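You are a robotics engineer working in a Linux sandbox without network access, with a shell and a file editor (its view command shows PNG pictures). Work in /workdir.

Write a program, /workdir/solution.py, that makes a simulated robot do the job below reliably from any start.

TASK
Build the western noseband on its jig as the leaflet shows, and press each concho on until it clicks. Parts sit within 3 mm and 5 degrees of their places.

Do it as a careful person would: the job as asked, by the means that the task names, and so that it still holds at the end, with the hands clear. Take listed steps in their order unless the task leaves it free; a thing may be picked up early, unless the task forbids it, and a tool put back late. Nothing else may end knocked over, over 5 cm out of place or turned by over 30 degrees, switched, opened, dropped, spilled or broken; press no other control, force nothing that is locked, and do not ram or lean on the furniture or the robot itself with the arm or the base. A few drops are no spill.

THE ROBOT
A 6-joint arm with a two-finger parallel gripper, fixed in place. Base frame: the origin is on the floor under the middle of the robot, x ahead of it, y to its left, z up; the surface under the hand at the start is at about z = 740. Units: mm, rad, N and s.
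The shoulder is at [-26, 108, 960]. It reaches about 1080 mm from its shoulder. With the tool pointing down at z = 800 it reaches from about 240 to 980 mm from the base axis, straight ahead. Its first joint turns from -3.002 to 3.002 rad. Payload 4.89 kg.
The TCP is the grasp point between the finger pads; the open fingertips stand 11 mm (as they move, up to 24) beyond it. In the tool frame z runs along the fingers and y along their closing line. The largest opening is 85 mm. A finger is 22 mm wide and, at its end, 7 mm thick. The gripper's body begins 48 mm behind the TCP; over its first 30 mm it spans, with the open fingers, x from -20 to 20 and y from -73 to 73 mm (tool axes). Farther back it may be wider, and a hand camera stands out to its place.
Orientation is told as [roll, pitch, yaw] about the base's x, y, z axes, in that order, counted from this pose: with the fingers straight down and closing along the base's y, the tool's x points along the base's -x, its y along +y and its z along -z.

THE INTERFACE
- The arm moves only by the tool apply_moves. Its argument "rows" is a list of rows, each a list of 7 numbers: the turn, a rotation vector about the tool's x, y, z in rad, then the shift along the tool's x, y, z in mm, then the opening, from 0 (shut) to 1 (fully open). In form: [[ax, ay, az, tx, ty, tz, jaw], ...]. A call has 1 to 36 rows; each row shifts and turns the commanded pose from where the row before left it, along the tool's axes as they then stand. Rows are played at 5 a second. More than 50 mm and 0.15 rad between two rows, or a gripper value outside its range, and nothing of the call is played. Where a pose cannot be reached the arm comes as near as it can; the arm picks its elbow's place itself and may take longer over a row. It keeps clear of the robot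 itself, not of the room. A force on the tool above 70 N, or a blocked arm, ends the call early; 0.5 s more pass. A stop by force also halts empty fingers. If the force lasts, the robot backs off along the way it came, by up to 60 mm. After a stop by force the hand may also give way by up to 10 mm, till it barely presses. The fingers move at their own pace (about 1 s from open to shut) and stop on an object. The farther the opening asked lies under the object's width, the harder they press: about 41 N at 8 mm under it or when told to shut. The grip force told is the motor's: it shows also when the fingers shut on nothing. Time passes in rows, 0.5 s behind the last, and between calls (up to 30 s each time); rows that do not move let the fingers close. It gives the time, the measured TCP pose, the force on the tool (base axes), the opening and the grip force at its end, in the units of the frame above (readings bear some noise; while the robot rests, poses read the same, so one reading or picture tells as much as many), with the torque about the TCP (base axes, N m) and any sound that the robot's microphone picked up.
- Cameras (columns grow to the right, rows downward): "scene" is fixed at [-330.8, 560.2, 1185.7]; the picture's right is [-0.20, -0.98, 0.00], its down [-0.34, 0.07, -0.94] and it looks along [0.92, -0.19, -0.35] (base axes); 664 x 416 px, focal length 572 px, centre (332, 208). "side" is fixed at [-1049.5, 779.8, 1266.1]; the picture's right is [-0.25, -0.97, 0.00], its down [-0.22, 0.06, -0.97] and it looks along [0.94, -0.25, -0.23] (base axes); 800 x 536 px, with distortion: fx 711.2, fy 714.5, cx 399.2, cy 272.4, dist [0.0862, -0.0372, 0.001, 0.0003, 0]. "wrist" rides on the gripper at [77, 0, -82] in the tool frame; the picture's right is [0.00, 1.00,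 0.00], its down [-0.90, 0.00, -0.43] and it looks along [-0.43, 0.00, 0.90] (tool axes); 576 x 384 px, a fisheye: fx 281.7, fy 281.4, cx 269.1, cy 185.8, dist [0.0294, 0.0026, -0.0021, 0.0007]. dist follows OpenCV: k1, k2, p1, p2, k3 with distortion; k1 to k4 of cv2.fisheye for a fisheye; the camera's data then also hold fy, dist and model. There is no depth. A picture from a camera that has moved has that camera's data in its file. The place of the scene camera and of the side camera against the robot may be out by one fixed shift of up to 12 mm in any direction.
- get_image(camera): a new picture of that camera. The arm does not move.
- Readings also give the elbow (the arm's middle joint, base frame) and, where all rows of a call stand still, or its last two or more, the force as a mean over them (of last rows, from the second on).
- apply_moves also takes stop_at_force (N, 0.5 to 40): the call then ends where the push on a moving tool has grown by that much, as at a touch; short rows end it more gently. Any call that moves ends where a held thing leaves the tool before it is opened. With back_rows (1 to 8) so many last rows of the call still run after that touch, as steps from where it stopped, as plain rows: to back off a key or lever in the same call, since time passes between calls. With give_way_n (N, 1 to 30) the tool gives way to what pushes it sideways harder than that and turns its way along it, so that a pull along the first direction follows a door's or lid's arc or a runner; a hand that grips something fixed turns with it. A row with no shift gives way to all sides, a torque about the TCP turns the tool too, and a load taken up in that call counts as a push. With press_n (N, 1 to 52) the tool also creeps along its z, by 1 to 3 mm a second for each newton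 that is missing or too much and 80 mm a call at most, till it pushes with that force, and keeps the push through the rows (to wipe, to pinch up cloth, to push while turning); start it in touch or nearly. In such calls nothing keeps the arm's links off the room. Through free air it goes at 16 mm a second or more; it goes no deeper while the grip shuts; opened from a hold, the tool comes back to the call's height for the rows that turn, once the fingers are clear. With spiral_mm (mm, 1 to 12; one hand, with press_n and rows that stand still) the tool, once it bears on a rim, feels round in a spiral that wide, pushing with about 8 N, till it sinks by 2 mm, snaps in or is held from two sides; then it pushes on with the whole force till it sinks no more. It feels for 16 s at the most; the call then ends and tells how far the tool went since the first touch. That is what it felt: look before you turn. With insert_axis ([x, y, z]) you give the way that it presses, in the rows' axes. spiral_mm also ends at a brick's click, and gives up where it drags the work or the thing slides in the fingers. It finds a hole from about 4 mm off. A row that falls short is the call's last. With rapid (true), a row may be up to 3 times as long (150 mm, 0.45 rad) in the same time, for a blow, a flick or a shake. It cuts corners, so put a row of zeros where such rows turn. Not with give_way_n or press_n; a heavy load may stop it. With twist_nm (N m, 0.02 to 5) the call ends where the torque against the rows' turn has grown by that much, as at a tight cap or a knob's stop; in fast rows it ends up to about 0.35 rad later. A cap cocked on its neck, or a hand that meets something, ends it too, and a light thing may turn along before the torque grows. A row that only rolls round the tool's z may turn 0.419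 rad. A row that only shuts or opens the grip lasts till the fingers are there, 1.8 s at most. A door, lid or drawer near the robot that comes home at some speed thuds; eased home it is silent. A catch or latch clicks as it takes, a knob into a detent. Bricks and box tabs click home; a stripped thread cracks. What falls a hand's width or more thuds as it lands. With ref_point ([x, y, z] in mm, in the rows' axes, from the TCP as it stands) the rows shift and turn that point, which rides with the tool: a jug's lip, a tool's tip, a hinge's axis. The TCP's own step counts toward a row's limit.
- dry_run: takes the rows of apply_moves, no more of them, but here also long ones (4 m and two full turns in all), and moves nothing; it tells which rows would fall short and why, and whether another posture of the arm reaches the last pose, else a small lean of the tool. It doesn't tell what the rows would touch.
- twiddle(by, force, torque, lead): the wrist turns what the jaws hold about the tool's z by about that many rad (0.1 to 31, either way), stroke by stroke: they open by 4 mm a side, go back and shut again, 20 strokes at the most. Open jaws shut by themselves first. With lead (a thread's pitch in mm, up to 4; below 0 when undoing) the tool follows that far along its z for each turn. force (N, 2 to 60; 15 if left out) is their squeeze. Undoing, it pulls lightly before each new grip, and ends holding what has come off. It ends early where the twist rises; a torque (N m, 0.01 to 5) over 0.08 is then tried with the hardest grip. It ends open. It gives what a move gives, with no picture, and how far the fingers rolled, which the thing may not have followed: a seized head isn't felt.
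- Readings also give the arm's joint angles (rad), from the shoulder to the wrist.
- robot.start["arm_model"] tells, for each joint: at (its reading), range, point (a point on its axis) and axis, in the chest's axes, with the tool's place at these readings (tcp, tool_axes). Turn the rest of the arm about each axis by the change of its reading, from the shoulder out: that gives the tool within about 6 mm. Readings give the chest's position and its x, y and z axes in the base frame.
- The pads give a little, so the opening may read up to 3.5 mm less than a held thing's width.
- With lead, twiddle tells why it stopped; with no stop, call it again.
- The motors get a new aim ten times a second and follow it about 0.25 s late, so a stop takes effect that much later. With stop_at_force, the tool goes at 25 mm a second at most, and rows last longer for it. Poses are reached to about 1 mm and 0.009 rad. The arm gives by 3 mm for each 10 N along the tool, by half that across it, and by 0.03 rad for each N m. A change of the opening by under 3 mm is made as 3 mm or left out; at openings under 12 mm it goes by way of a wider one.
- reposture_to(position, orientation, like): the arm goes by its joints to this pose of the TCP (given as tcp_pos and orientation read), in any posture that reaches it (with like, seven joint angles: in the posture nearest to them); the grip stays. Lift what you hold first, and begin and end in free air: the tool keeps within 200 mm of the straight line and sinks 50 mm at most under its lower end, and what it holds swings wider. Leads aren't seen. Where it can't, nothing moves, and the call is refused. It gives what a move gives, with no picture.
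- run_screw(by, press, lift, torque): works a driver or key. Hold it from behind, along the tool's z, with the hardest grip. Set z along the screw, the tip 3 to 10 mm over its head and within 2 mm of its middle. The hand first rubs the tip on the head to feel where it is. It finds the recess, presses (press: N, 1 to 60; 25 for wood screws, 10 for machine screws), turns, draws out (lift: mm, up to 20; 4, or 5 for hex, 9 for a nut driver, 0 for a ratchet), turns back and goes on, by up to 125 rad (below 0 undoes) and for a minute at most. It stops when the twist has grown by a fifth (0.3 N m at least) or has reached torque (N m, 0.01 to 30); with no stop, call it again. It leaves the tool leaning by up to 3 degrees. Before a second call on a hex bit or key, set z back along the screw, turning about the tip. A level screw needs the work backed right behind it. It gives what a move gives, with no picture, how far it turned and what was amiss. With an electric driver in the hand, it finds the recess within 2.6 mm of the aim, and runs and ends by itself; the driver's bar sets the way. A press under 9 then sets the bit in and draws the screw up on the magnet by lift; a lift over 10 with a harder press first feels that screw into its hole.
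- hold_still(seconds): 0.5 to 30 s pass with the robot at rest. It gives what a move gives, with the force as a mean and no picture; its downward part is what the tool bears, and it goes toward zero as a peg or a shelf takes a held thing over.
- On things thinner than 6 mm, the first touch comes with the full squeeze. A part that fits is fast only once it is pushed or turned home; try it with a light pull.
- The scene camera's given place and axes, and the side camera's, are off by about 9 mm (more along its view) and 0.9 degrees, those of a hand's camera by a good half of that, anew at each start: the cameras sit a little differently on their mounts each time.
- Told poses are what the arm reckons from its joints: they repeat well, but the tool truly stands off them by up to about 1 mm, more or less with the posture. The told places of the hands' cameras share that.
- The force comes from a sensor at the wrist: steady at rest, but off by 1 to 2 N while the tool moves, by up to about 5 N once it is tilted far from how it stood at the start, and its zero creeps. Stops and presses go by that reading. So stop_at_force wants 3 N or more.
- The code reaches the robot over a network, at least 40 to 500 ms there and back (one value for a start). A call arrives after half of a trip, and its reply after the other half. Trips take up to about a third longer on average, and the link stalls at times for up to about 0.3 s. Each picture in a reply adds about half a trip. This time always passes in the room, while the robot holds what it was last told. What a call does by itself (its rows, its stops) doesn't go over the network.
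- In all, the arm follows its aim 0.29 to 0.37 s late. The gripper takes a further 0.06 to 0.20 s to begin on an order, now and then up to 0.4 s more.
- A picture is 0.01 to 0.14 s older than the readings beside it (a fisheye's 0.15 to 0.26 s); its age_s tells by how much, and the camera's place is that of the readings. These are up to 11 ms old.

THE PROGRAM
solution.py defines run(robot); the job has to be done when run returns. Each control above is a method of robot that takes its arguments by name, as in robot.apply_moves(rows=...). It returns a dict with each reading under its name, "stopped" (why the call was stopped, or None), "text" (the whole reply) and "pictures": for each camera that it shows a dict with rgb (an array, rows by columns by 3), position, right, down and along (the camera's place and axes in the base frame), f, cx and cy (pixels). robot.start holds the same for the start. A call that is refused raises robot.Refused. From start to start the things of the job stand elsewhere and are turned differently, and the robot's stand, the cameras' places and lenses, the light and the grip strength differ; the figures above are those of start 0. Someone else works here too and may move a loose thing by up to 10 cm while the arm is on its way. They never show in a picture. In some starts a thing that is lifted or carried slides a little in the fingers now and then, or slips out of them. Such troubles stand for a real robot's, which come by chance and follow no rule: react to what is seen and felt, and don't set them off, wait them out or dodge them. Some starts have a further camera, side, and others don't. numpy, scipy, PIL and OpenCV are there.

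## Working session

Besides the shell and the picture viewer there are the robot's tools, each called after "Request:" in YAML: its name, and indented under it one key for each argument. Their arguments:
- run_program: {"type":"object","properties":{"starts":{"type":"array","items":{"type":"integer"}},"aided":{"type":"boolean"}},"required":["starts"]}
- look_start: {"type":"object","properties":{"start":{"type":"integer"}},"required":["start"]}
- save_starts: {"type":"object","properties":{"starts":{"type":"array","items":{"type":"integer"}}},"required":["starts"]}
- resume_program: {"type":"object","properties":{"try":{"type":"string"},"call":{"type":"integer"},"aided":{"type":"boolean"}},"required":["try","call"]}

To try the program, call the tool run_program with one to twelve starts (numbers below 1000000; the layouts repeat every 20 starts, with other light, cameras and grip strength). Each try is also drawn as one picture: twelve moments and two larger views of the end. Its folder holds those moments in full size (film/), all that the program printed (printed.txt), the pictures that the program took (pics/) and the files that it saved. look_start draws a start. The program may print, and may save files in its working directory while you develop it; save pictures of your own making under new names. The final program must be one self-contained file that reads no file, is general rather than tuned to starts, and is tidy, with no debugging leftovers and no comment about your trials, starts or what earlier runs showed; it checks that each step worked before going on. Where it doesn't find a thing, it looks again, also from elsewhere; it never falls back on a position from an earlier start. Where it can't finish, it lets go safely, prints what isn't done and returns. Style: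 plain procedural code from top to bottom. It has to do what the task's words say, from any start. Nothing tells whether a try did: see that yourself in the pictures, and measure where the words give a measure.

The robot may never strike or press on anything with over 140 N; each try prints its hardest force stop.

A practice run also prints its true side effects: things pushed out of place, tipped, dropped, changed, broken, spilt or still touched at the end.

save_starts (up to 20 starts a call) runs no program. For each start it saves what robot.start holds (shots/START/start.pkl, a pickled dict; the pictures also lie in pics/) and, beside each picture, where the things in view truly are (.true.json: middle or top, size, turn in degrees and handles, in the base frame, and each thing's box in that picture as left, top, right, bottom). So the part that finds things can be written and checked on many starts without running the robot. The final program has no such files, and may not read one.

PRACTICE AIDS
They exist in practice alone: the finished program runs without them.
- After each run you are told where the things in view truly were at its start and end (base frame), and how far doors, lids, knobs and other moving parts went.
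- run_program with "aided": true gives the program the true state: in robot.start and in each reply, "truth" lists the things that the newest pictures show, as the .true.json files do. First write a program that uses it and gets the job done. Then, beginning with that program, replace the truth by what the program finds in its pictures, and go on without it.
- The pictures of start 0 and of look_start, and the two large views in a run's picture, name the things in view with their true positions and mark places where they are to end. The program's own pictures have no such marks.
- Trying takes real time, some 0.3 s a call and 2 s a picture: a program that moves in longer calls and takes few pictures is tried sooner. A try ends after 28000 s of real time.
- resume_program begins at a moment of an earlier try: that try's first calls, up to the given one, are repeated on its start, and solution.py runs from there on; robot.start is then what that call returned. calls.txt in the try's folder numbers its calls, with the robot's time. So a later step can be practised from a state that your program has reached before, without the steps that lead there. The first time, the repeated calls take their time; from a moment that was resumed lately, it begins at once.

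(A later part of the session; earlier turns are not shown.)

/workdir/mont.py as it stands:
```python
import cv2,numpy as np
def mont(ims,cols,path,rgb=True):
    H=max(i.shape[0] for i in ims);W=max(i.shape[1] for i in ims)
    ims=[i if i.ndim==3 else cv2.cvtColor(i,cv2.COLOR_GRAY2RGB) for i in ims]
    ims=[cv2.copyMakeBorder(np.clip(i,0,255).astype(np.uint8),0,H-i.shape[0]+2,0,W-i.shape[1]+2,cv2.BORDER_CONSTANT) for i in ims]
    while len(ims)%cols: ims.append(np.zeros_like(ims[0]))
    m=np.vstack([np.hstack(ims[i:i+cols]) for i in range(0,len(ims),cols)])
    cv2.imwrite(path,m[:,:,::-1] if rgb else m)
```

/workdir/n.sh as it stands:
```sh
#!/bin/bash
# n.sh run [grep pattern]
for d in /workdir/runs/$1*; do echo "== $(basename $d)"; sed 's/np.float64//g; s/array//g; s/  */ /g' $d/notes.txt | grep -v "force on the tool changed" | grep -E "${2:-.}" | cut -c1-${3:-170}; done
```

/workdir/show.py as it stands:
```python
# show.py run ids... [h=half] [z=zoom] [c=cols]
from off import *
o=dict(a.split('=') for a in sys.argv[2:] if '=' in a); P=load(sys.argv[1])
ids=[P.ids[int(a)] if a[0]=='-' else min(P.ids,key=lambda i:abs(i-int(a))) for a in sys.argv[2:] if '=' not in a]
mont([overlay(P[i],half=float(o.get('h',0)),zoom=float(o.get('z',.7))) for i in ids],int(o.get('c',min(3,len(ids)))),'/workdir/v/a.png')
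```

View /workdir/runs/043_start163/film.png

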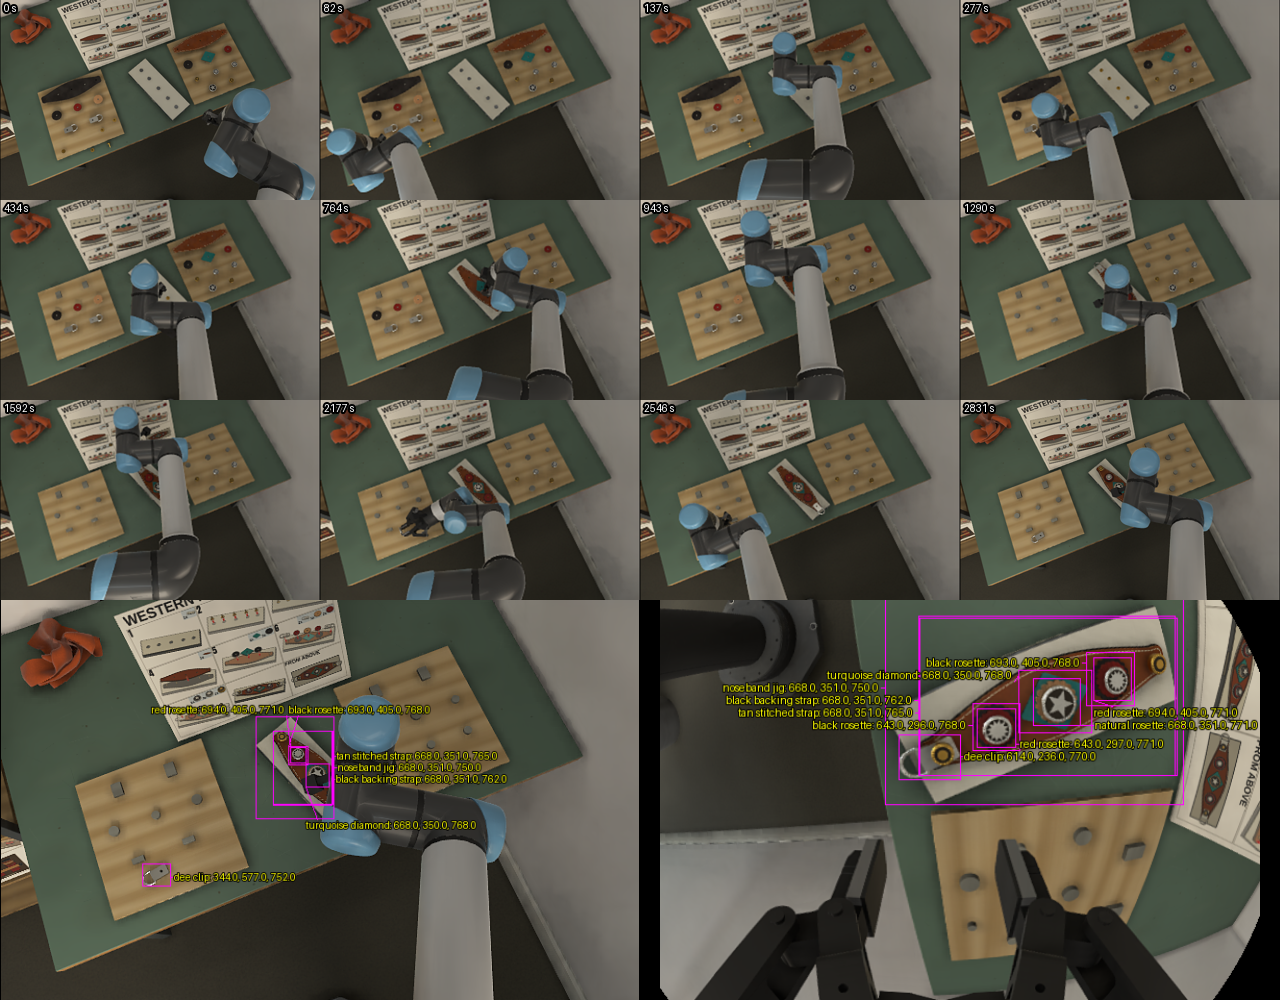

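```bash
cd /workdir && ./n.sh 043_start163 "." 150 | sed -n '/natural rosette., along/,$p' | grep -vE "felt|jig \[|MISHAP|in hand|down \[" | awk 'NR>14' | head -130 | cut -c1-150
```

```text
[599] gripped red rosette [958.38 133.45 777.72] o[0.001, -0.002, 0.091] F[1.0, 1.1, -0.4] w33.7/24.1 [958.52 134. 778.1 ] None
[613] examine red rosette (([643.29, 296.8 , 770.27]), (-114.3), (0.0)) 0.70 1.00
[613] seated? [-0.51 0.26 1.29] 0.69 0.00
[619] check dee clip [0.74] 0.75
[619] seated? [-0.49 -0.47 0.12] 1.11 0.00
[619] check red rosette [0.8] 1.00
[619] seated? [-0.53 0.52 0.27] 1.37 0.00
[619] check natural rosette [0.85] 1.00
[619] seated? [-0.12 0.55 0.78] 0.35 0.00
[619] check red rosette [0.78] 1.00
[619] seated? [-0.6 0.74 0.54] 1.20 0.00
[619] check dee clip [0.74] 0.73
[619] seated? [0.73 0.38 0.72] 1.06 0.00
[619] ---- Step(name='star concho', along=0, height=12)
[619] candidates star concho [(1.15, 596, 440), (1.15, 591, 417), (1.0, 622, 651), (1.0, 390, 698), (1.0, 817, 269), (0.91, 617, 406), (0.89, 757, 136
[623] examine star concho (([597.7 , 427.45, 770.07]), (156.0), (180.0)) 0.06 0.00
[627] candidates star concho [(0.85, 603, 323), (0.83, 617, 356), (0.83, 633, 391), (0.8, 520, 559), (0.63, 765, 509), (0.61, 672, 610), (0.55, 731, 4
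[631] examine star concho (([637.11, 392.45, 762.19]), (25.2), (0.0)) 0.24 0.80
[635] examine star concho (([617.99, 354.24, 763.23]), (106.3), (0.0)) 0.28 0.77
[639] examine star concho (([605.7 , 318.89, 766.09]), (113.0), (0.0)) 0.25 0.78
[643] examine star concho (([523.1 , 570.33, 744.33]), (21.7), (0.0)) 0.24 0.73
[647] examine star concho (([729.74, 479.07, 758.4 ]), (168.9), (99.1)) 0.45 0.63
[651] examine star concho (([610.19, 399.45, 763.86]), (43.2), (0.0)) 0.06 0.17
[655] examine star concho (([642.26, 665.5 , 757.06]), (41.9), (93.7)) 0.31 0.93
[659] examine star concho (([631.37, 390.62, 751.39]), (180.0), (180.0)) 0.22 0.62
[663] examine star concho (([758.77, 135.83, 756.87]), (27.1), (0.0)) 0.76 0.92
[668] gripped star concho [758.92 136.15 781.58] o[0.002, 0.0, -0.154] F[0.4, 0.7, -0.1] w31.7/26.1 [758.51 135.84 782.14] None
[680] examine star concho (([668.74, 351.16, 774.56]), (-43.2), (0.0)) 0.73 0.90
[680] seated? [-0.63 0.31 2.58] -0.21 0.00
[684] press home 20 [-0.03 -0.01 0.09] True
[689] examine star concho (([668.97, 351.24, 773.17]), (-114.9), (0.0)) 0.71 0.91
[689] seated? [-0.8 0.49 1.19] 0.08 0.00
[689] ---- Step(name='silver concho', along=-60, height=12)
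[689] candidates silver concho [(1.14, 599, 408), (1.13, 584, 432), (1.09, 611, 430), (1.05, 619, 650), (0.94, 896, 85), (0.94, 832, 148), (0.91, 393,
[693] examine silver concho (([613.56, 400.34, 771.09]), (180.0), (180.0)) 0.19 0.33
[697] candidates silver concho [(1.28, 522, 560), (0.65, 768, 511), (0.65, 733, 484), (0.65, 691, 578), (0.63, 438, 537), (0.52, 732, 547), (0.52, 710
[701] examine silver concho (([523.37, 571.08, 748.74]), (-2.3), (0.0)) 0.23 0.91
[705] examine silver concho (([637.96, 387.54, 763.22]), (26.0), (0.0)) 0.27 0.77
[709] examine silver concho (([608.84, 354.4 , 757.75]), (180.0), (180.0)) 0.26 0.45
[713] examine silver concho (([614.67, 351.29, 756.17]), (-46.6), (128.3)) 0.30 0.63
[717] examine silver concho (([727.65, 481.13, 763.84]), (0.3), (103.5)) 0.46 0.67
[725] clear spot [372.19 554.72 744.47] 58.85 True
[730] gripped silver concho [729.07 483.78 783.47] o[-0.001, -0.002, -2.087] F[1.8, 1.8, 0.9] w29.2/29.6 [728.98 483.46 782.86] None
[731] PRINT silver concho: the fingers missed the part
[736] candidates silver concho [(0.73, 571, 639), (0.69, 892, 318), (0.68, 897, 388), (0.56, 729, 483), (0.53, 725, 381), (0.5, 634, 378), (0.49, 650,
[740] examine silver concho (([728.09, 481.68, 761.56]), (49.3), (0.0)) 0.39 0.96
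[744] PRINT silver concho: something is in the way of the fingers
[749] candidates silver concho [(0.72, 570, 640), (0.69, 893, 318), (0.64, 882, 403), (0.55, 729, 483), (0.53, 725, 382), (0.5, 634, 380), (0.49, 644,
[753] examine silver concho (([728.4 , 481. , 762.84]), (134.7), (94.4)) 0.40 0.73
[761] roomy [((45.9), 76, 21, 25), ((48.4), 56, 21, 25), ((52.4), 86, 21, 25), ((52.6), 46, 21, 25)]
[766] gripped silver concho [732.65 492.6 783.8 ] o[-0.002, -0.007, 1.325] F[3.3, 5.5, 0.4] w23.6/29.8 [731.47 490.99 772.6 ] 12.80
[771] stand [ 0.36 0.94 -12.86] [-0.4, 1.1, 0.3]
[778] examine silver concho (([369.65, 552.48, 746.74]), (28.7), (0.0)) 0.40 0.37
[784] gripped silver concho [370.51 552.64 778.15] o[0.0, 0.0, 0.236] F[0.1, -0.8, 4.7] w14.4/0.7 [369.65 552.48 771.91] 5.24
[785] PRINT silver concho: the fingers missed the part
[790] candidates silver concho [(1.33, 516, 568), (1.1, 342, 540), (0.79, 389, 689), (0.72, 466, 721), (0.72, 432, 541), (0.68, 357, 616), (0.67, 363,
[794] examine silver concho (([342.3 , 540.99, 756.72]), (160.0), (180.0)) 0.49 0.91
[799] gripped silver concho [342.09 534.67 775.96] o[0.002, -0.527, 1.485] F[0.3, -1.8, 2.3] w15.1/0.4 [341.87 535.68 774.72] 4.15
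[800] PRINT silver concho: the fingers missed the part
[805] candidates silver concho [(1.14, 512, 568), (1.12, 342, 549), (0.8, 388, 688), (0.72, 432, 541), (0.7, 356, 615), (0.69, 358, 571), (0.63, 252, 
[809] examine silver concho (([344.09, 555.16, 756.73]), (-180.0), (180.0)) 0.50 0.91
[817] roomy [((1.5), 53, 4, 24), ((2.2), 43, 4, 24), ((2.2), 63, 4, 24), ((2.5), 53, 4, 24)]
[823] gripped silver concho [342.33 552.27 772.49] o[0.004, 0.0, 1.101] F[1.2, 1.2, 1.9] w22.0/30.1 [342.28 551.59 772.64] 2.06
[828] stand [ 0.6 0.88 -1.3 ] [0.5, 0.6, -0.6]
[835] examine silver concho (([373.51, 556.83, 756.53]), (170.0), (180.0)) 0.48 0.94
[840] gripped silver concho [370.74 551.5 774.76] o[0.001, -0.524, 1.063] F[0.5, -0.9, 3.0] w22.0/23.9 [370.89 552.19 774.53] 3.13
[846] stand [ 0.63 -0.17 26.17] [1.6, -3.9, -0.7]
[853] examine silver concho (([377.7 , 556.26, 748.35]), (29.6), (0.0)) 0.36 0.35
[857] PRINT silver concho: something is in the way of the fingers
[862] candidates silver concho [(1.32, 517, 569), (1.11, 402, 534), (0.81, 390, 689), (0.73, 469, 725), (0.7, 547, 645), (0.7, 432, 542), (0.67, 385, 
[866] examine silver concho (([401.46, 535.07, 756.5 ]), (160.0), (180.0)) 0.49 0.91
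[871] gripped silver concho [396.11 539.01 774.59] o[0.0, -0.527, -0.492] F[0.4, 1.2, 2.5] w21.6/25.6 [396.77 537.62 774.49] 3.10
[876] stand [0.63 0.82 0.21] [2.0, -3.2, -0.2]
[883] examine silver concho (([386.14, 535.68, 761.16]), (180.0), (180.0)) 0.19 0.83
[887] candidates silver concho [(1.33, 515, 568), (1.11, 386, 533), (0.79, 391, 692), (0.72, 468, 724), (0.71, 432, 542), (0.67, 356, 616), (0.63, 202
[891] examine silver concho (([389.96, 535. , 756.6 ]), (-180.0), (180.0)) 0.42 0.95
[897] gripped silver concho [384.17 537.87 774.73] o[0.0, -0.527, -0.478] F[0.4, 1.4, 1.9] w22.0/26.6 [385.24 537.47 774.59] 3.04
[903] stand [ 0.47 0.29 27.07] [1.0, -3.8, -0.5]
[910] examine silver concho (([366.32, 562.03, 747.07]), (37.3), (0.0)) 0.36 0.42
[914] gripped silver concho [366.02 562.05 772.12] o[0.0, -0.002, -0.655] F[-0.2, 1.0, 3.8] w29.5/29.5 [366.32 562.03 772.23] None
[915] PRINT silver concho: the fingers missed the part
[920] candidates silver concho [(1.32, 516, 568), (1.12, 342, 581), (0.81, 390, 689), (0.7, 433, 542), (0.67, 357, 616), (0.66, 466, 722), (0.64, 357,
[924] examine silver concho (([341.78, 582.02, 756.3 ]), (160.0), (180.0)) 0.47 0.88
[932] roomy [((2.0), 134, 4, 24), ((2.0), 144, 4, 24), ((2.8), -26, 4, 24), ((2.9), 124, 4, 24)]
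[938] gripped silver concho [336.76 588.15 772.52] o[-0.002, 0.002, 2.344] F[0.6, 0.0, 11.3] w22.0/29.8 [336.56 587.41 772.64] None
[943] stand [-0.09 0.17 -1.63] [0.2, 1.5, 0.4]
[950] examine silver concho (([371.91, 555.24, 756.24]), (124.5), (160.1)) 0.52 1.00
[954] PRINT silver concho: something is in the way of the fingers
[959] candidates silver concho [(1.33, 516, 568), (1.14, 373, 556), (0.81, 389, 689), (0.73, 468, 725), (0.71, 432, 542), (0.67, 357, 617), (0.66, 365
[963] examine silver concho (([373.75, 556.03, 756.11]), (131.0), (159.9)) 0.53 1.00
[968] gripped silver concho [374.75 556.61 773.03] o[-0.002, 0.0, -2.169] F[-0.4, 1.6, 0.5] w22.0/26.1 [374.29 556.81 773.19] None
[974] stand [ 0.98 -0.58 24.84] [1.7, -2.9, 0.1]
[981] examine silver concho (([373.96, 554.26, 749.13]), (14.4), (0.0)) 0.36 0.38
[986] gripped silver concho [374.17 554.83 779.02] o[0.002, -0.002, 1.567] F[-1.2, 1.0, 2.8] w15.1/0.5 [373.96 554.26 774.29] 5.12
[987] PRINT silver concho: the fingers missed the part
[992] candidates silver concho [(1.32, 516, 568), (1.1, 354, 573), (0.79, 389, 690), (0.73, 466, 723), (0.7, 432, 542), (0.67, 357, 617), (0.66, 370, 
[996] examine silver concho (([355.93, 573.58, 756.4 ]), (-180.0), (180.0)) 0.47 0.88
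[1004] roomy [((1.8), 143, 4, 24), ((2.0), 133, 4, 24), ((2.7), -27, 4, 24), ((2.8), 143, 4, 24)]
[1009] gripped silver concho [362.38 569.14 772.35] o[0.0, -0.002, 2.492] F[0.4, 1.3, 1.0] w21.6/29.8 [361.89 569.03 772.64] 2.11
[1014] stand [ 0.21 0.21 -1.52] [0.1, 1.2, -0.4]
[1021] examine silver concho (([371.41, 554. , 756.11]), (51.8), (163.6)) 0.50 1.00
[1026] gripped silver concho [369.08 547.83 774.89] o[0.002, -0.518, 1.058] F[0.4, -0.2, 2.3] w21.6/23.5 [369.51 549.63 771.73] 5.95
[1031] stand [ 0.23 0.57 -1.08] [1.4, -3.7, 0.2]
[1038] examine silver concho (([354.66, 571.22, 757.01]), (30.8), (159.2)) 0.44 1.00
[1042] PRINT silver concho: something is in the way of the fingers
[1047] candidates silver concho [(1.34, 514, 566), (1.09, 356, 570), (0.8, 389, 691), (0.71, 432, 543), (0.68, 357, 617), (0.66, 467, 727), (0.64, 345
[1051] examine silver concho (([354.96, 571.81, 756.41]), (160.0), (180.0)) 0.47 0.89
[1056] gripped silver concho [348.69 575.96 774.64] o[0.0, -0.522, -0.401] F[-0.2, 2.1, 2.7] w22.0/26.3 [350.06 573.91 774.4 ] 3.24
[1061] stand [ 0.43 1.63 -0.43] [0.9, -2.6, -0.7]
[1068] examine silver concho (([353.42, 570.99, 756.58]), (42.5), (159.1)) 0.46 1.00
[1073] PRINT silver concho: something is in the way of the fingers
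[1078] candidates silver concho [(1.33, 516, 568), (1.11, 355, 569), (0.79, 389, 690), (0.71, 432, 542), (0.67, 357, 617), (0.66, 467, 722), (0.65, 18
[1082] examine silver concho (([353.33, 570.1 , 758.68]), (170.0), (180.0)) 0.31 0.91
[1086] examine silver concho (([523.58, 571.15, 748.93]), (-1.8), (0.0)) 0.22 0.91
[1090] examine silver concho (([327.49, 588.82, 749.54]), (37.6), (0.0)) 0.34 0.35
[1094] examine silver concho (([355.46, 619.91, 756.84]), (7.1), (86.2)) 0.35 0.88
[1098] examine silver concho (([432.51, 540.72, 752.73]), (129.7), (83.0)) 0.32 1.00
[1102] examine silver concho (([594.95, 414.25, 790.53]), (160.0), (180.0)) 0.07 0.16
[1106] candidates silver concho [(1.27, 522, 561), (0.87, 633, 393), (0.86, 623, 374), (0.82, 679, 484), (0.66, 666, 602), (0.65, 754, 515), (0.61, 43
[1110] examine silver concho (([523.41, 571.21, 748.68]), (42.0), (0.0)) 0.24 0.91
[1114] examine silver concho (([630.96, 393.6 , 757.02]), (170.0), (180.0)) 0.33 0.60
[1118] examine silver concho (([625.54, 374.3 , 766.05]), (3.7), (0.0)) 0.29 0.84
[1122] examine silver concho (([681.1 , 492.07, 757.64]), (170.0), (180.0)) 0.19 0.64
[1126] examine silver concho (([608.99, 354.44, 757.8 ]), (170.0), (180.0)) 0.23 0.50
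[1130] examine silver concho (([605.98, 411.97, 788.64]), (170.0), (180.0)) 0.09 0.40
[1134] examine silver concho (([632.07, 662.78, 754.95]), (94.6), (77.2)) 0.29 0.92
[1138] examine silver concho (([898.14, 84.31, 756.31]), (15.3), (0.0)) 0.72 1.00
[1146] roomy [((5.0), 56, 5, 24), ((5.1), -44, 5, 24), ((5.1), -34, 5, 24), ((5.2), -54, 5, 24)]
[1150] gripped silver concho [894.52 86.35 775.04] o[0.0, 0.0, -0.602] F[-0.3, 0.4, 0.4] w24.5/29.4 [894.84 86.56 777.67] None
[1156] stand [-0.54 -0.27 9.94] [0.1, 0.7, 0.2]
```

```bash
cd /workdir; cat t35.py; cat off.py
```

```text
from off import *
def setup(run,call):
    P=load(run); st=pickle.load(open(glob.glob(f'runs/{run}*')[0]+'/states.pkl','rb')); e,j,a=pickle.loads(st[max(k for k in st if k<=call)])
    vars(job).update(j); job.done=STEPS[:j['done']]; job.step=STEPS[j['done']]; arm.pivot=a['pivot']; job.strictness=1
    job.pics=[P[i] for i in P.ids[:8]]; job.first_pics=job.pics; map_areas(); return P
def L(run,ids,name,rough):
    P=setup(run,ids[0]); t=time.time(); r=locate(name,[P[i] for i in ids],(np.array(rough,float),np.eye(3))); print('  ->',r is not None,f'{time.time()-t:.1f}s')
if __name__=='__main__':
    L('030_start91',(454,456),'black rosette',(504,452,757.5))
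    L('030_start92',(965,967),'silver concho',(268,646,749))
    L('028_start83',(763,765),'star concho',(725,364,757.5))
    P=setup('030_start93',1030); i=P.ids.index(1045); t=time.time()
    candidates('silver concho',[P[k] for k in P.ids[i-7:i+1]],WORK_CENTRE,WORK_REACH,True); print(time.time()-t)
    P=setup('030_start93',860); print(P.ids[P.ids.index(min(k for k in P.ids if k>852)):][:4])
    candidates('silver concho',[P[k] for k in P.ids if k>857][:2],np.array([584,415,0.]),170,False)
    for n in ('post','star concho','silver concho','dee clip','black rosette','brass concho'):
        P=setup('030_start93',40); candidates(n,job.pics,WORK_CENTRE,WORK_REACH,True)
import pickle,sys,time,glob
from mont import mont
exec(''.join(open(f).read() for f in sorted(glob.glob('/workdir/src/*.py'))))
np.set_printoptions(linewidth=200,suppress=True,precision=2)
def note(*a): print(*[f"{x:.2f}" if isinstance(x,(float,np.floating)) else x for x in a])
_a=np.radians(25.5)
eye.mount=(np.array([77,0,-82.]),np.array([[0,-np.cos(_a),-np.sin(_a)],[1,0,0],[0,-np.sin(_a),np.cos(_a)]]))
class Lazy(dict):
    def __missing__(s,n):
        c,r=s.raw[n]; c=dict(c); c['rgb']=cv2.imdecode(c['rgb'],1)
        p=read_picture(c,r['gripper_width']); p.name=n; p.raw=c['rgb']; p.r=r; s[n]=p; return p
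def load(run):
    run=glob.glob(f'/workdir/runs/{run}*')[0] if not glob.glob(f'/workdir/runs/{run}') else f'/workdir/runs/{run}'
    pics,e=pickle.load(open(run+'/log.pkl','rb')); vars(eye).update(e)
    P=Lazy(); P.raw={n:(c,r) for n,c,r in pics}; P.ids=[n for n,c,r in pics]
    return P
def loadlog(run):
    out=[]
    for n,c,r in pickle.load(open(f'/workdir/runs/{run}/log.pkl','rb')):
        p=read_picture(c,r['gripper_width']); p.name=n; p.raw=c['rgb']; p.r=r; out.append(p)
    return out
def overlay(pic,edges=None,pose=None,half=None,zoom=3,at=None):
    im=cv2.resize(pic.raw,None,fx=zoom,fy=zoom,interpolation=cv2.INTER_CUBIC)
    if edges is not None:
        px,n,sh=edges_in(pic,edges,pose); m=clear_view(pic)
        sh&=map_coordinates(m,px.T[::-1],order=0)>0
        for p in px[sh]:
            x,y=((p+.5)*zoom-.5).round().astype(int); im[y:y+1+(zoom>2),x:x+1+(zoom>2)]=(0,255,0)
    if half:
        if at is None: at=pose[0] if pose is not None else tool_pose(pic)[0]+24*tool_pose(pic)[1][:,2]
        c=((project(pic,np.array(at,float))+.5)*zoom).astype(int); h=int(half*zoom); im=cv2.copyMakeBorder(im,h,h,h,h,0)[max(c[1],0):c[1]+2*h,max(c[0],0):c[0]+2*h]
    im=im[::-1,::-1].copy(); cv2.putText(im,str(pic.name),(3,14),0,.5,(255,255,0),1)
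    return im
COL=dict(bench=(60,120,70),wood=(170,140,90),natural=(255,150,200),tan=(200,80,0),red=(255,0,0),teal=(0,255,255),grey=(128,128,128),brass=(255,255,0),white=(255,255,255),black=(0,0,0))
def labels(pic):
    colour_map(pic,'red'); m=pic.colours; im=np.zeros_like(pic.raw)
    for k,c in COL.items(): im[m[k]]=c
    v=clear_view(pic)==0; im[v]=(pic.raw[v]*.7+[0,0,70]).astype(np.uint8)
    return im[::-1,::-1]
```

```bash
cd /workdir && cat src/d_vision.py
```

```text
# ---------------------------------------------------------------- the hand camera

# Log ratios of red and of blue to green, after white balance.
SWATCHES = [("bench", -0.22, -0.09), ("bench", -0.32, -0.10), ("wood", 0.13, -0.25), ("wood", 0.19, -0.38),
            ("wood", 0.24, -0.28), ("wood", 0.32, -0.38), ("tan", 0.65, -0.56), ("tan", 0.50, -0.40),
            ("red", 1.10, -0.10), ("red", 0.55, -0.03), ("teal", -0.90, 0.03), ("grey", -0.01, 0.03),
            ("grey", 0.08, 0.0), ("brass", 0.19, -0.66), ("brass", 0.30, -1.10), ("brass", 0.02, -0.45)]

MOUNT = np.array([77.0, 0.0, -82.0]), Rotation.from_euler("zy", [90, -25.5], degrees=True).as_matrix()
eye = SimpleNamespace()


def finger_reach(opening):
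    """How far the fingertips stand beyond the TCP."""
    return np.sqrt(57.15 ** 2 - (opening / 2 - 6) ** 2) - 33.15


def read_picture(data, opening, load=()):
    axes = Rotation.from_matrix(np.stack([data["right"], data["down"], data["along"]], 1)).as_matrix()
    rgb = data["rgb"].astype(np.float32)
    soft = cv2.GaussianBlur(rgb, (0, 0), 0.8)
    red, green, blue = cv2.split(soft)
    contrast = cv2.merge([soft.mean(2), 1.5 * (red - green), blue - green])
    pic = SimpleNamespace(told=(np.array(data["position"], float), axes), opening=opening, load=load, rgb=soft, colours=None,
                          contrast=contrast / (0.5 + cv2.GaussianBlur(soft.mean(2), (0, 0), 6)[..., None] / 200),
                          focal=np.array([data["f"], data.get("fy", data["f"])]),
                          centre=np.array([data["cx"], data["cy"]]), dist=np.array(data["dist"], float))
    return pic


def camera_pose(pic, error=None):
    error = eye.error if error is None else error
    position, axes = pic.told
    return position + axes @ error[:3], axes @ Rotation.from_rotvec(error[3:]).as_matrix()


def tool_pose(pic):
    rot = pic.told[1] @ MOUNT[1].T
    return pic.told[0] - rot @ MOUNT[0], rot


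def project(pic, points, error=None):
    position, axes = camera_pose(pic, error)
    local = (points - position) @ axes
    radius = np.hypot(local[..., 0], local[..., 1]) + 1e-9
    angle = np.arctan2(radius, local[..., 2])
    bent = angle * np.polyval([*pic.dist[::-1], 1], np.minimum(angle, 1.4) ** 2)
    return pic.centre + pic.focal * local[..., :2] * (bent / radius)[..., None]


def clear_view(pic, past_load=True):
    """Mask of the pixels that the hand, and what it holds, leave free."""
    mask = np.zeros(pic.rgb.shape[:2], np.uint8)
    cv2.circle(mask, tuple(pic.centre.astype(int).tolist()), int(1.05 * pic.focal[0]), 1, -1)
    position, rot = tool_pose(pic)
    tip, pad = finger_reach(pic.opening), pic.opening / 2
    finger = [(12.5, pad - 0.7, pad + 9, tip + 0.7), (12.5, pad - 0.7, pad + 18, tip - 38)]
    knuckle = [(20, pad + 1, pad + 40, tip - 33), (20, 2, 75, -56), (38, 0, 75, -66)]
    hand = [position + np.array([[sx * x, sy * y, z] for x, *ys, z in solid for y in ys for sx in (1, -1)]) @ rot.T
            for solid in (finger, knuckle) for sy in (1, -1)]
    for points in hand + [position + load @ rot.T for load in pic.load if past_load]:
        points = np.vstack([points, (points[:, None] + points[None]).reshape(-1, 3) / 2])
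        cv2.fillConvexPoly(mask, cv2.convexHull(project(pic, points).round().astype(np.int32)), 0)
    mask[:2] = mask[-2:] = mask[:, :2] = mask[:, -2:] = 0
    return mask


def chroma(rgb):
    logs = np.log(rgb + 3)
    return logs[..., [0, 2]] - logs[..., 1:2], logs.mean(-1)


def balance_white(pics, centre):
    """The bench, the largest green area round centre, tells the colour cast of the light."""
    grid = level_grid(centre, 330, 6.0)
    rgb = np.vstack([sample(pic.rgb, project(pic, grid))[steepness(pic, grid) > 0.6] for pic in pics])
    ratios = chroma(rgb[rgb[:, 1] > 40])[0]
    green = np.median(ratios[ratios[:, 0] <= np.percentile(ratios[:, 0], 25)], 0)
    for _ in range(4):
        green = np.median(ratios[np.linalg.norm(ratios - green, axis=1) < 0.08], 0)
    eye.cast = green - SWATCHES[0][1:]


def colour_map(pic, colour):
    """Which pixels of a picture show a colour."""
    if pic.colours is None:
        ratios, level = chroma(pic.rgb)
        nearest = np.argmin([((ratios - eye.cast - swatch[1:]) ** 2).sum(-1) for swatch in SWATCHES], 0)
        masks = {name: np.isin(nearest, [k for k, swatch in enumerate(SWATCHES) if swatch[0] == name])
                 for name in {swatch[0] for swatch in SWATCHES}}
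        glare = masks["grey"] & (pic.rgb[..., 0] > 215) & (ratios[..., 1] < min(eye.cast[1], 0) / 2 - 0.11)
        masks["wood"], masks["grey"] = masks["wood"] | glare, masks["grey"] & ~glare
        free = clear_view(pic) > 0
        level -= np.median(np.r_[level[masks["bench"] & free] + 0.75, level[masks["wood"] & free] + 0.4, 5.0])
        pic.colours = dict(masks, white=masks["grey"] & (level > -0.55), black=masks["grey"] & (level < -0.95),
                           ground=masks["bench"] | masks["wood"])
    return pic.colours[colour].astype(np.float32)


def sample(image, pixels):
    return cv2.remap(image, pixels.astype(np.float32), None, cv2.INTER_LINEAR)


def steepness(pic, grid):
    """The sine of the angle at which a picture looks down on each spot, or zero where it does not show it."""
    sight = camera_pose(pic)[0] - grid
    return sight[..., 2] / np.linalg.norm(sight, axis=-1) * sample(clear_view(pic), project(pic, grid))


def plan_view(pics, colours, grid):
    """Maps of colours on a level grid, each spot from the picture that sees it most steeply, and of what was seen."""
    best, maps = np.full(grid.shape[:2], 0.45), np.zeros((len(colours) + 1, *grid.shape[:2]), np.float32)
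    for pic in pics:
        pixels, steep = project(pic, grid), steepness(pic, grid)
        layers = [sample(colour_map(pic, colour), pixels) for colour in colours] + [np.ones_like(maps[0])]
        maps, best = np.where(steep > best, layers, maps), np.maximum(best, steep)
    return maps


def peaks(scores, grid, centre, reach, gap):
    """Indices of the best spots within reach of centre, at least a gap apart, the best first."""
    scores = np.where(np.abs(grid - centre).max(-1) > reach, 0, scores)
    found = []
    while scores.max() > 0.25 and len(found) < 16:
        found.append(np.unravel_index(scores.argmax(), scores.shape))
        scores[np.linalg.norm(grid - grid[found[-1]], axis=-1) < gap] = 0
    return found


def stencil(outline, yaw, pitch, half):
    """The corners of a turned outline in a small picture of it, in sixteenths of a cell."""
    return (16 * (half + outline @ turn_z(yaw)[:2, :2].T / pitch)).astype(np.int32)


def share_under(image, kernel):
    return cv2.filter2D(image, -1, (kernel / abs(kernel).sum()).astype(np.float32), borderType=cv2.BORDER_CONSTANT)


def colour_fit(shape, pics, grid, bodies, surround):
    """How well each turn of a part's body shows in its own colour, with something else all round it."""
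    own, ground, seen = plan_view(pics, (shape.colour, "ground"), grid)
    outer, scores = ground if surround == "ground" else seen - own, []
    for body in bodies:
        hull = cv2.fillConvexPoly(0 * body, cv2.convexHull(cv2.findNonZero(body)), 255)
        gap = cv2.distanceTransform(255 - hull, cv2.DIST_L2, 5)
        inside, around = (share_under(image, kernel) / np.maximum(share_under(seen, kernel), 0.8)
                          for image, kernel in ((own, body), (outer, (gap > 1.5) & (gap < 4.5))))
        scores.append(inside * around)
    return scores


def edge_fit(shape, pics, grid, bodies):
    """How well each turn of a part's body shows by the run of its edges, whatever it lies on."""
    def grain(image):
        down, right = np.gradient(image, axis=(0, 1))
        return ((right + 1j * down) ** 2).sum(-1)

    rims = [grain(cv2.GaussianBlur(body / 255, (0, 0), 0.7)[..., None]) for body in bodies]
    scores = np.zeros((len(bodies), *grid.shape[:2]))
    for pic in pics:
        pixels = project(pic, grid)
        edge = grain(sample(pic.contrast, pixels)) * (steepness(pic, grid) > 0.6)
        edge, own = edge / (abs(edge) + 4), sample(colour_map(pic, shape.colour), pixels)
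        for score, body, rim in zip(scores, bodies, rims):
            fit = fftconvolve(edge, rim[::-1, ::-1].conj() / abs(rim).sum(), "same").real
            np.maximum(score, fit * share_under(own, body), out=score)
    return scores


def spot(name, pics, centre, reach, surround="ground"):
    """Rough poses of a kind of part with its top at the height of centre, as (score, pose), the best first.

    surround tells what it lies on: "ground" (the bench or a board), any "other" colour, or "anything" at all.
    """
    shape = PARTS[name]
    by_edge = surround == "anything" or shape.colour == "wood"
    pitch = max(1.5, shape.size / 35) if by_edge else max(1.0, shape.size / 35, min(reach / 200, shape.size / 6))
    grid, half = level_grid(centre, reach + shape.size, pitch), int(shape.size / pitch) + 7
    yaws = [0.0] if shape.across is None else np.arange(0, shape.period, max(7 / shape.size, 0.06))
    outline = circle(0.96 * shape.size) if by_edge and "rosette" in name else shape.outline
    bodies = [cv2.fillPoly(np.zeros((2 * half + 1,) * 2, np.uint8), [stencil(outline, yaw, pitch, half)], 255, shift=4)
              for yaw in yaws]
    scores = edge_fit(shape, pics, grid, bodies) if by_edge else colour_fit(shape, pics, grid, bodies, surround)
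    best, which = np.max(scores, 0), np.argmax(scores, 0)
    return [(best[index], (grid[index] - shape.height * UP, turn_z(yaws[which[index]])))
            for index in peaks(best, grid, centre, reach, shape.size + 8)]


def triangulate(pics, points):
    """Where the lines of sight meet that run from each picture's camera through its point."""
    normal, pull = np.zeros((3, 3)), np.zeros(3)
    for pic, point in zip(pics, points):
        sight = point - camera_pose(pic)[0]
        across = np.eye(3) - np.outer(sight, sight) / (sight @ sight)
        normal, pull = normal + across, pull + across @ point
    return np.linalg.solve(normal, pull)


def spot_tumbled(name, pics, near):
    """Rough poses of a post or a concho near a pose, whether it stands, leans or lies, the best first."""
    solids, middle = solids_of(name)
    centre = near[0] + middle * near[1][:, 2]
    grid = np.vstack([level_grid(centre + z * UP, 17, 1.0) for z in range(-16, 26)])
    leans = ((0, 1), (0.4, 6), (0.75, 12)) + (((1.3, 14), (1.9, 18)) if name == "post" else ((np.pi / 2, 18),))
    rots = [tilted(lean, toward) for lean, count in leans for toward in np.arange(count) * 2 * np.pi / count]
    scores = np.zeros((len(rots), *grid.shape[:2]))
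    for pic in pics:
        focus = project(pic, centre)
        crop = lambda image: cv2.getRectSubPix(image, (281, 281), tuple(focus.tolist()))
        shine = np.maximum(colour_map(pic, PARTS[name].colour), 0.5 * colour_map(pic, "white"))
        shine, pixels = crop(shine * clear_view(pic)), project(pic, grid) - focus + 140
        for score, rot in zip(scores, rots):
            body = np.zeros((91, 91), np.uint8)
            for solid in solids:
                corners = project(pic, centre + (solid - middle * UP) @ rot.T) - focus + 45
                cv2.fillConvexPoly(body, cv2.convexHull((16 * corners).astype(np.int32)), 1, shift=4)
            ring = cv2.dilate(body, np.ones((11, 11))) - body
            score += sample(cv2.filter2D(shine, -1, body / body.sum() - ring / ring.sum()), pixels)
    scores = scores.reshape(len(rots), -1)
    sides = [np.eye(3)] if name == "post" else [np.eye(3), tilted(np.pi, 0)]
    return [(grid.reshape(-1, 3)[scores[k].argmax()] - middle * (rots[k] @ side)[:, 2], rots[k] @ side)
            for k in dict.fromkeys([*np.argsort(-scores.max(1))[:3], 0]) if k == 0 or scores[k].max() > 0.25 * len(pics)
            for side in sides]


def colour_share(pic, name, pose):
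    """How much of a part's top face, where it would be seen, has the part's colour."""
    shape = PARTS[name]
    points = np.vstack([np.c_[shape.outline * scale, np.full(len(shape.outline), shape.height)] for scale in (0.5, 0.8)])
    points = np.vstack([points, SHANK * [0.3, 0.3, 0.8]]) if name == "post" else points
    pixels = project(pic, pose[0] + points @ pose[1].T)[None]
    shown = sample(clear_view(pic, False), pixels)
    return (shown * sample(colour_map(pic, shape.colour), pixels)).sum() / max(shown.sum(), 1)


def edges_in(pic, edges, pose, error=None):
    """Where a model's edges fall in a picture: pixels, normals there, and which edges face the camera."""
    position, rot = pose
    viewpoint = (camera_pose(pic, error)[0] - position) @ rot
    if callable(edges):
        edges = edges(viewpoint)
    sight = viewpoint - edges[:, 0]
    sight /= np.linalg.norm(sight, axis=1, keepdims=True)
    facing = np.maximum((sight * edges[:, 2]).sum(1), (sight * edges[:, 3]).sum(1)) > 0.15
    pixels, ahead = project(pic, position + np.stack([edges[:, 0], edges[:, 0] + 0.1 * edges[:, 1]]) @ rot.T, error)
    along = (ahead - pixels) / (np.linalg.norm(ahead - pixels, axis=1, keepdims=True) + 1e-9)
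    return pixels, along[:, ::-1] * [1, -1], facing


def edge_candidates(pic, pixels, normals, span):
    """The strongest colour edges across each model point: their offsets in pixels and strengths from 0 to 1."""
    offsets = np.arange(-span, span + 0.1, 0.5)
    at = (pixels[:, None] + normals[:, None] * offsets[:, None]).astype(np.float32)
    profile = cv2.remap(pic.contrast, at, None, cv2.INTER_CUBIC, borderMode=cv2.BORDER_REPLICATE)
    slope = np.linalg.norm(profile[:, 2:] - profile[:, :-2], axis=-1)
    left, middle, right = slope[:, :-2], slope[:, 1:-1], slope[:, 2:]
    crests = np.where((middle > left) & (middle >= right), middle, 0)
    places = offsets[2:-2] + 0.25 * (right - left) / np.maximum(2 * middle - left - right, 1e-6)
    order = np.argsort(-crests, 1)[:, :5]
    crests = np.take_along_axis(crests, order, 1)
    return np.take_along_axis(places, order, 1), crests ** 2 / (crests ** 2 + 5.0 ** 2)


def match_edges(pics, masks, outline_at, spread):
    """Finds the parameters, within about their spread of zero, that lay a model's edges on those in the pictures.

    outline_at(pic, parameters) gives what edges_in gives. Returns the parameters and, for each
    picture, the share of the model's edges that were found.
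    """
    free = np.diag(spread)[:, np.asarray(spread) > 0]
    state = np.zeros(free.shape[1])
    for wide in (True, False, False):
        slopes, places, strengths, owner = [], [], [], []
        for k, (pic, mask) in enumerate(zip(pics, masks)):
            pixels, normals, shown = outline_at(pic, free @ state)
            shown &= map_coordinates(mask, pixels.T[::-1], order=0) > 0
            if not shown.any():
                continue
            moved = [outline_at(pic, free @ (state + step))[0] - pixels for step in 0.01 * np.eye(len(state))]
            slopes.append(np.einsum("kij,ij->ik", moved, normals)[shown] / 0.01)
            span = np.clip(2.2 * np.linalg.norm(slopes[-1], axis=1).max(), 5, 40) if wide else 4
            place, strength = edge_candidates(pic, pixels[shown], normals[shown], span)
            places.append(place), strengths.append(strength), owner.append(np.full(len(place), k))
        if not slopes:
            return free @ state, np.zeros(len(pics))
        slopes, places, strengths, owner = map(np.concatenate, (slopes, places, strengths, owner))

        def agree(trials, blur):
            misses = places - (trials @ slopes.T)[..., None]
            weights = strengths * np.exp(-0.5 * (misses / blur) ** 2)
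            pick = weights.argmax(-1)[..., None]
            return np.take_along_axis(weights, pick, -1)[..., 0], np.take_along_axis(misses, pick, -1)[..., 0]

        trials, blurs = np.zeros((1, len(state))), [1.0, 0.8, 0.7]
        if wide:
            coarse = max(1.5, 0.4 * np.linalg.norm(slopes, axis=1).mean())
            trials = np.vstack([trials, 0.8 * np.random.default_rng(0).normal(size=(300, len(state)))])
            trials = trials[np.r_[0, np.argsort(-agree(trials, coarse)[0].sum(1))[:15]]]
            blurs = np.geomspace(coarse, 0.8, 10)
        for blur in blurs:
            weights, misses = agree(trials, blur)
            normal = np.einsum("ti,ij,ik->tjk", weights, slopes, slopes, optimize=True) + 4 * np.eye(len(state))
            pull = (weights * misses) @ slopes - 4 * (state + trials)
            trials = trials + np.linalg.solve(normal, pull[..., None])[..., 0]
        weights = agree(trials, 0.8)[0]
        best = (weights.sum(1) - 2 * ((state + trials) ** 2).sum(1)).argmax()
        state = state + trials[best]
    return free @ state, np.array([weights[best][owner == k].sum() / max(30, (owner == k).sum()) for k in range(len(pics))])


def shifted(pose, change, axes=np.eye(3)):
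    return pose[0] + axes @ change[:3], Rotation.from_rotvec(axes @ change[3:6]).as_matrix() @ pose[1]


def fit_pose(pics, edges, pose, spread, axes=np.eye(3), past_load=True):
    """Refines a pose; spread tells how far it may be off along and about the given axes."""
    outline_at = lambda pic, change: edges_in(pic, edges, shifted(pose, change, axes))
    change, support = match_edges(pics, [clear_view(pic, past_load) for pic in pics], outline_at, spread)
    return shifted(pose, change, axes), support
```

```bash
cd /workdir && ./n.sh 043_start163 "PRINT|DROP|----" 110 | head -40; python3 show.py 043_start163 691 693 695 697 715 717 z=0.85 c=3
```

```text
== 043_start163
[32] ---- Step(name='post', along=-112, height=-3)
[53] ---- Step(name='post', along=-60, height=-3)
[77] ---- Step(name='post', along=0, height=-3)
[123] ---- Step(name='post', along=60, height=-3)
[146] ---- Step(name='post', along=112, height=-3)
[167] ---- Step(name='black strap', along=0, height=0)
[188] DROP black strap [617.02 321.66 801.4 ] [ 48.07 -34.14 41.43]
[188] PRINT black strap: dropped on purpose
[202] PRINT black strap: something is in the way of the fingers
[215] PRINT black strap: something is in the way of the fingers
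[314] ---- Step(name='tan strap', along=0, height=3)
[327] DROP tan strap [762.67 296.73 801.29] [ 9.31 108.4 41.32]
[327] PRINT tan strap: dropped on purpose
[362] ---- Step(name='diamond', along=0, height=6)
[375] PRINT diamond: the part slipped out of the fingers
[400] ---- Step(name='black rosette', along=-60, height=6)
[428] ---- Step(name='black rosette', along=60, height=6)
[467] ---- Step(name='dee clip', along=-112, height=6)
[515] ---- Step(name='dee clip', along=112, height=6)
[543] ---- Step(name='natural rosette', along=0, height=9)
[564] ---- Step(name='red rosette', along=-60, height=9)
[588] ---- Step(name='red rosette', along=60, height=9)
[619] ---- Step(name='star concho', along=0, height=12)
[689] ---- Step(name='silver concho', along=-60, height=12)
[731] PRINT silver concho: the fingers missed the part
[744] PRINT silver concho: something is in the way of the fingers
[785] PRINT silver concho: the fingers missed the part
[800] PRINT silver concho: the fingers missed the part
[857] PRINT silver concho: something is in the way of the fingers
[915] PRINT silver concho: the fingers missed the part
[954] PRINT silver concho: something is in the way of the fingers
[987] PRINT silver concho: the fingers missed the part
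[1042] PRINT silver concho: something is in the way of the fingers
[1073] PRINT silver concho: something is in the way of the fingers
[1170] PRINT silver concho: the fingers missed the part
[1185] PRINT silver concho: the fingers missed the part
[1248] ---- Step(name='silver concho', along=60, height=12)
[1281] ---- Step(name='brass concho', along=-112, height=12)
[1312] ---- Step(name='brass concho', along=112, height=12)
```

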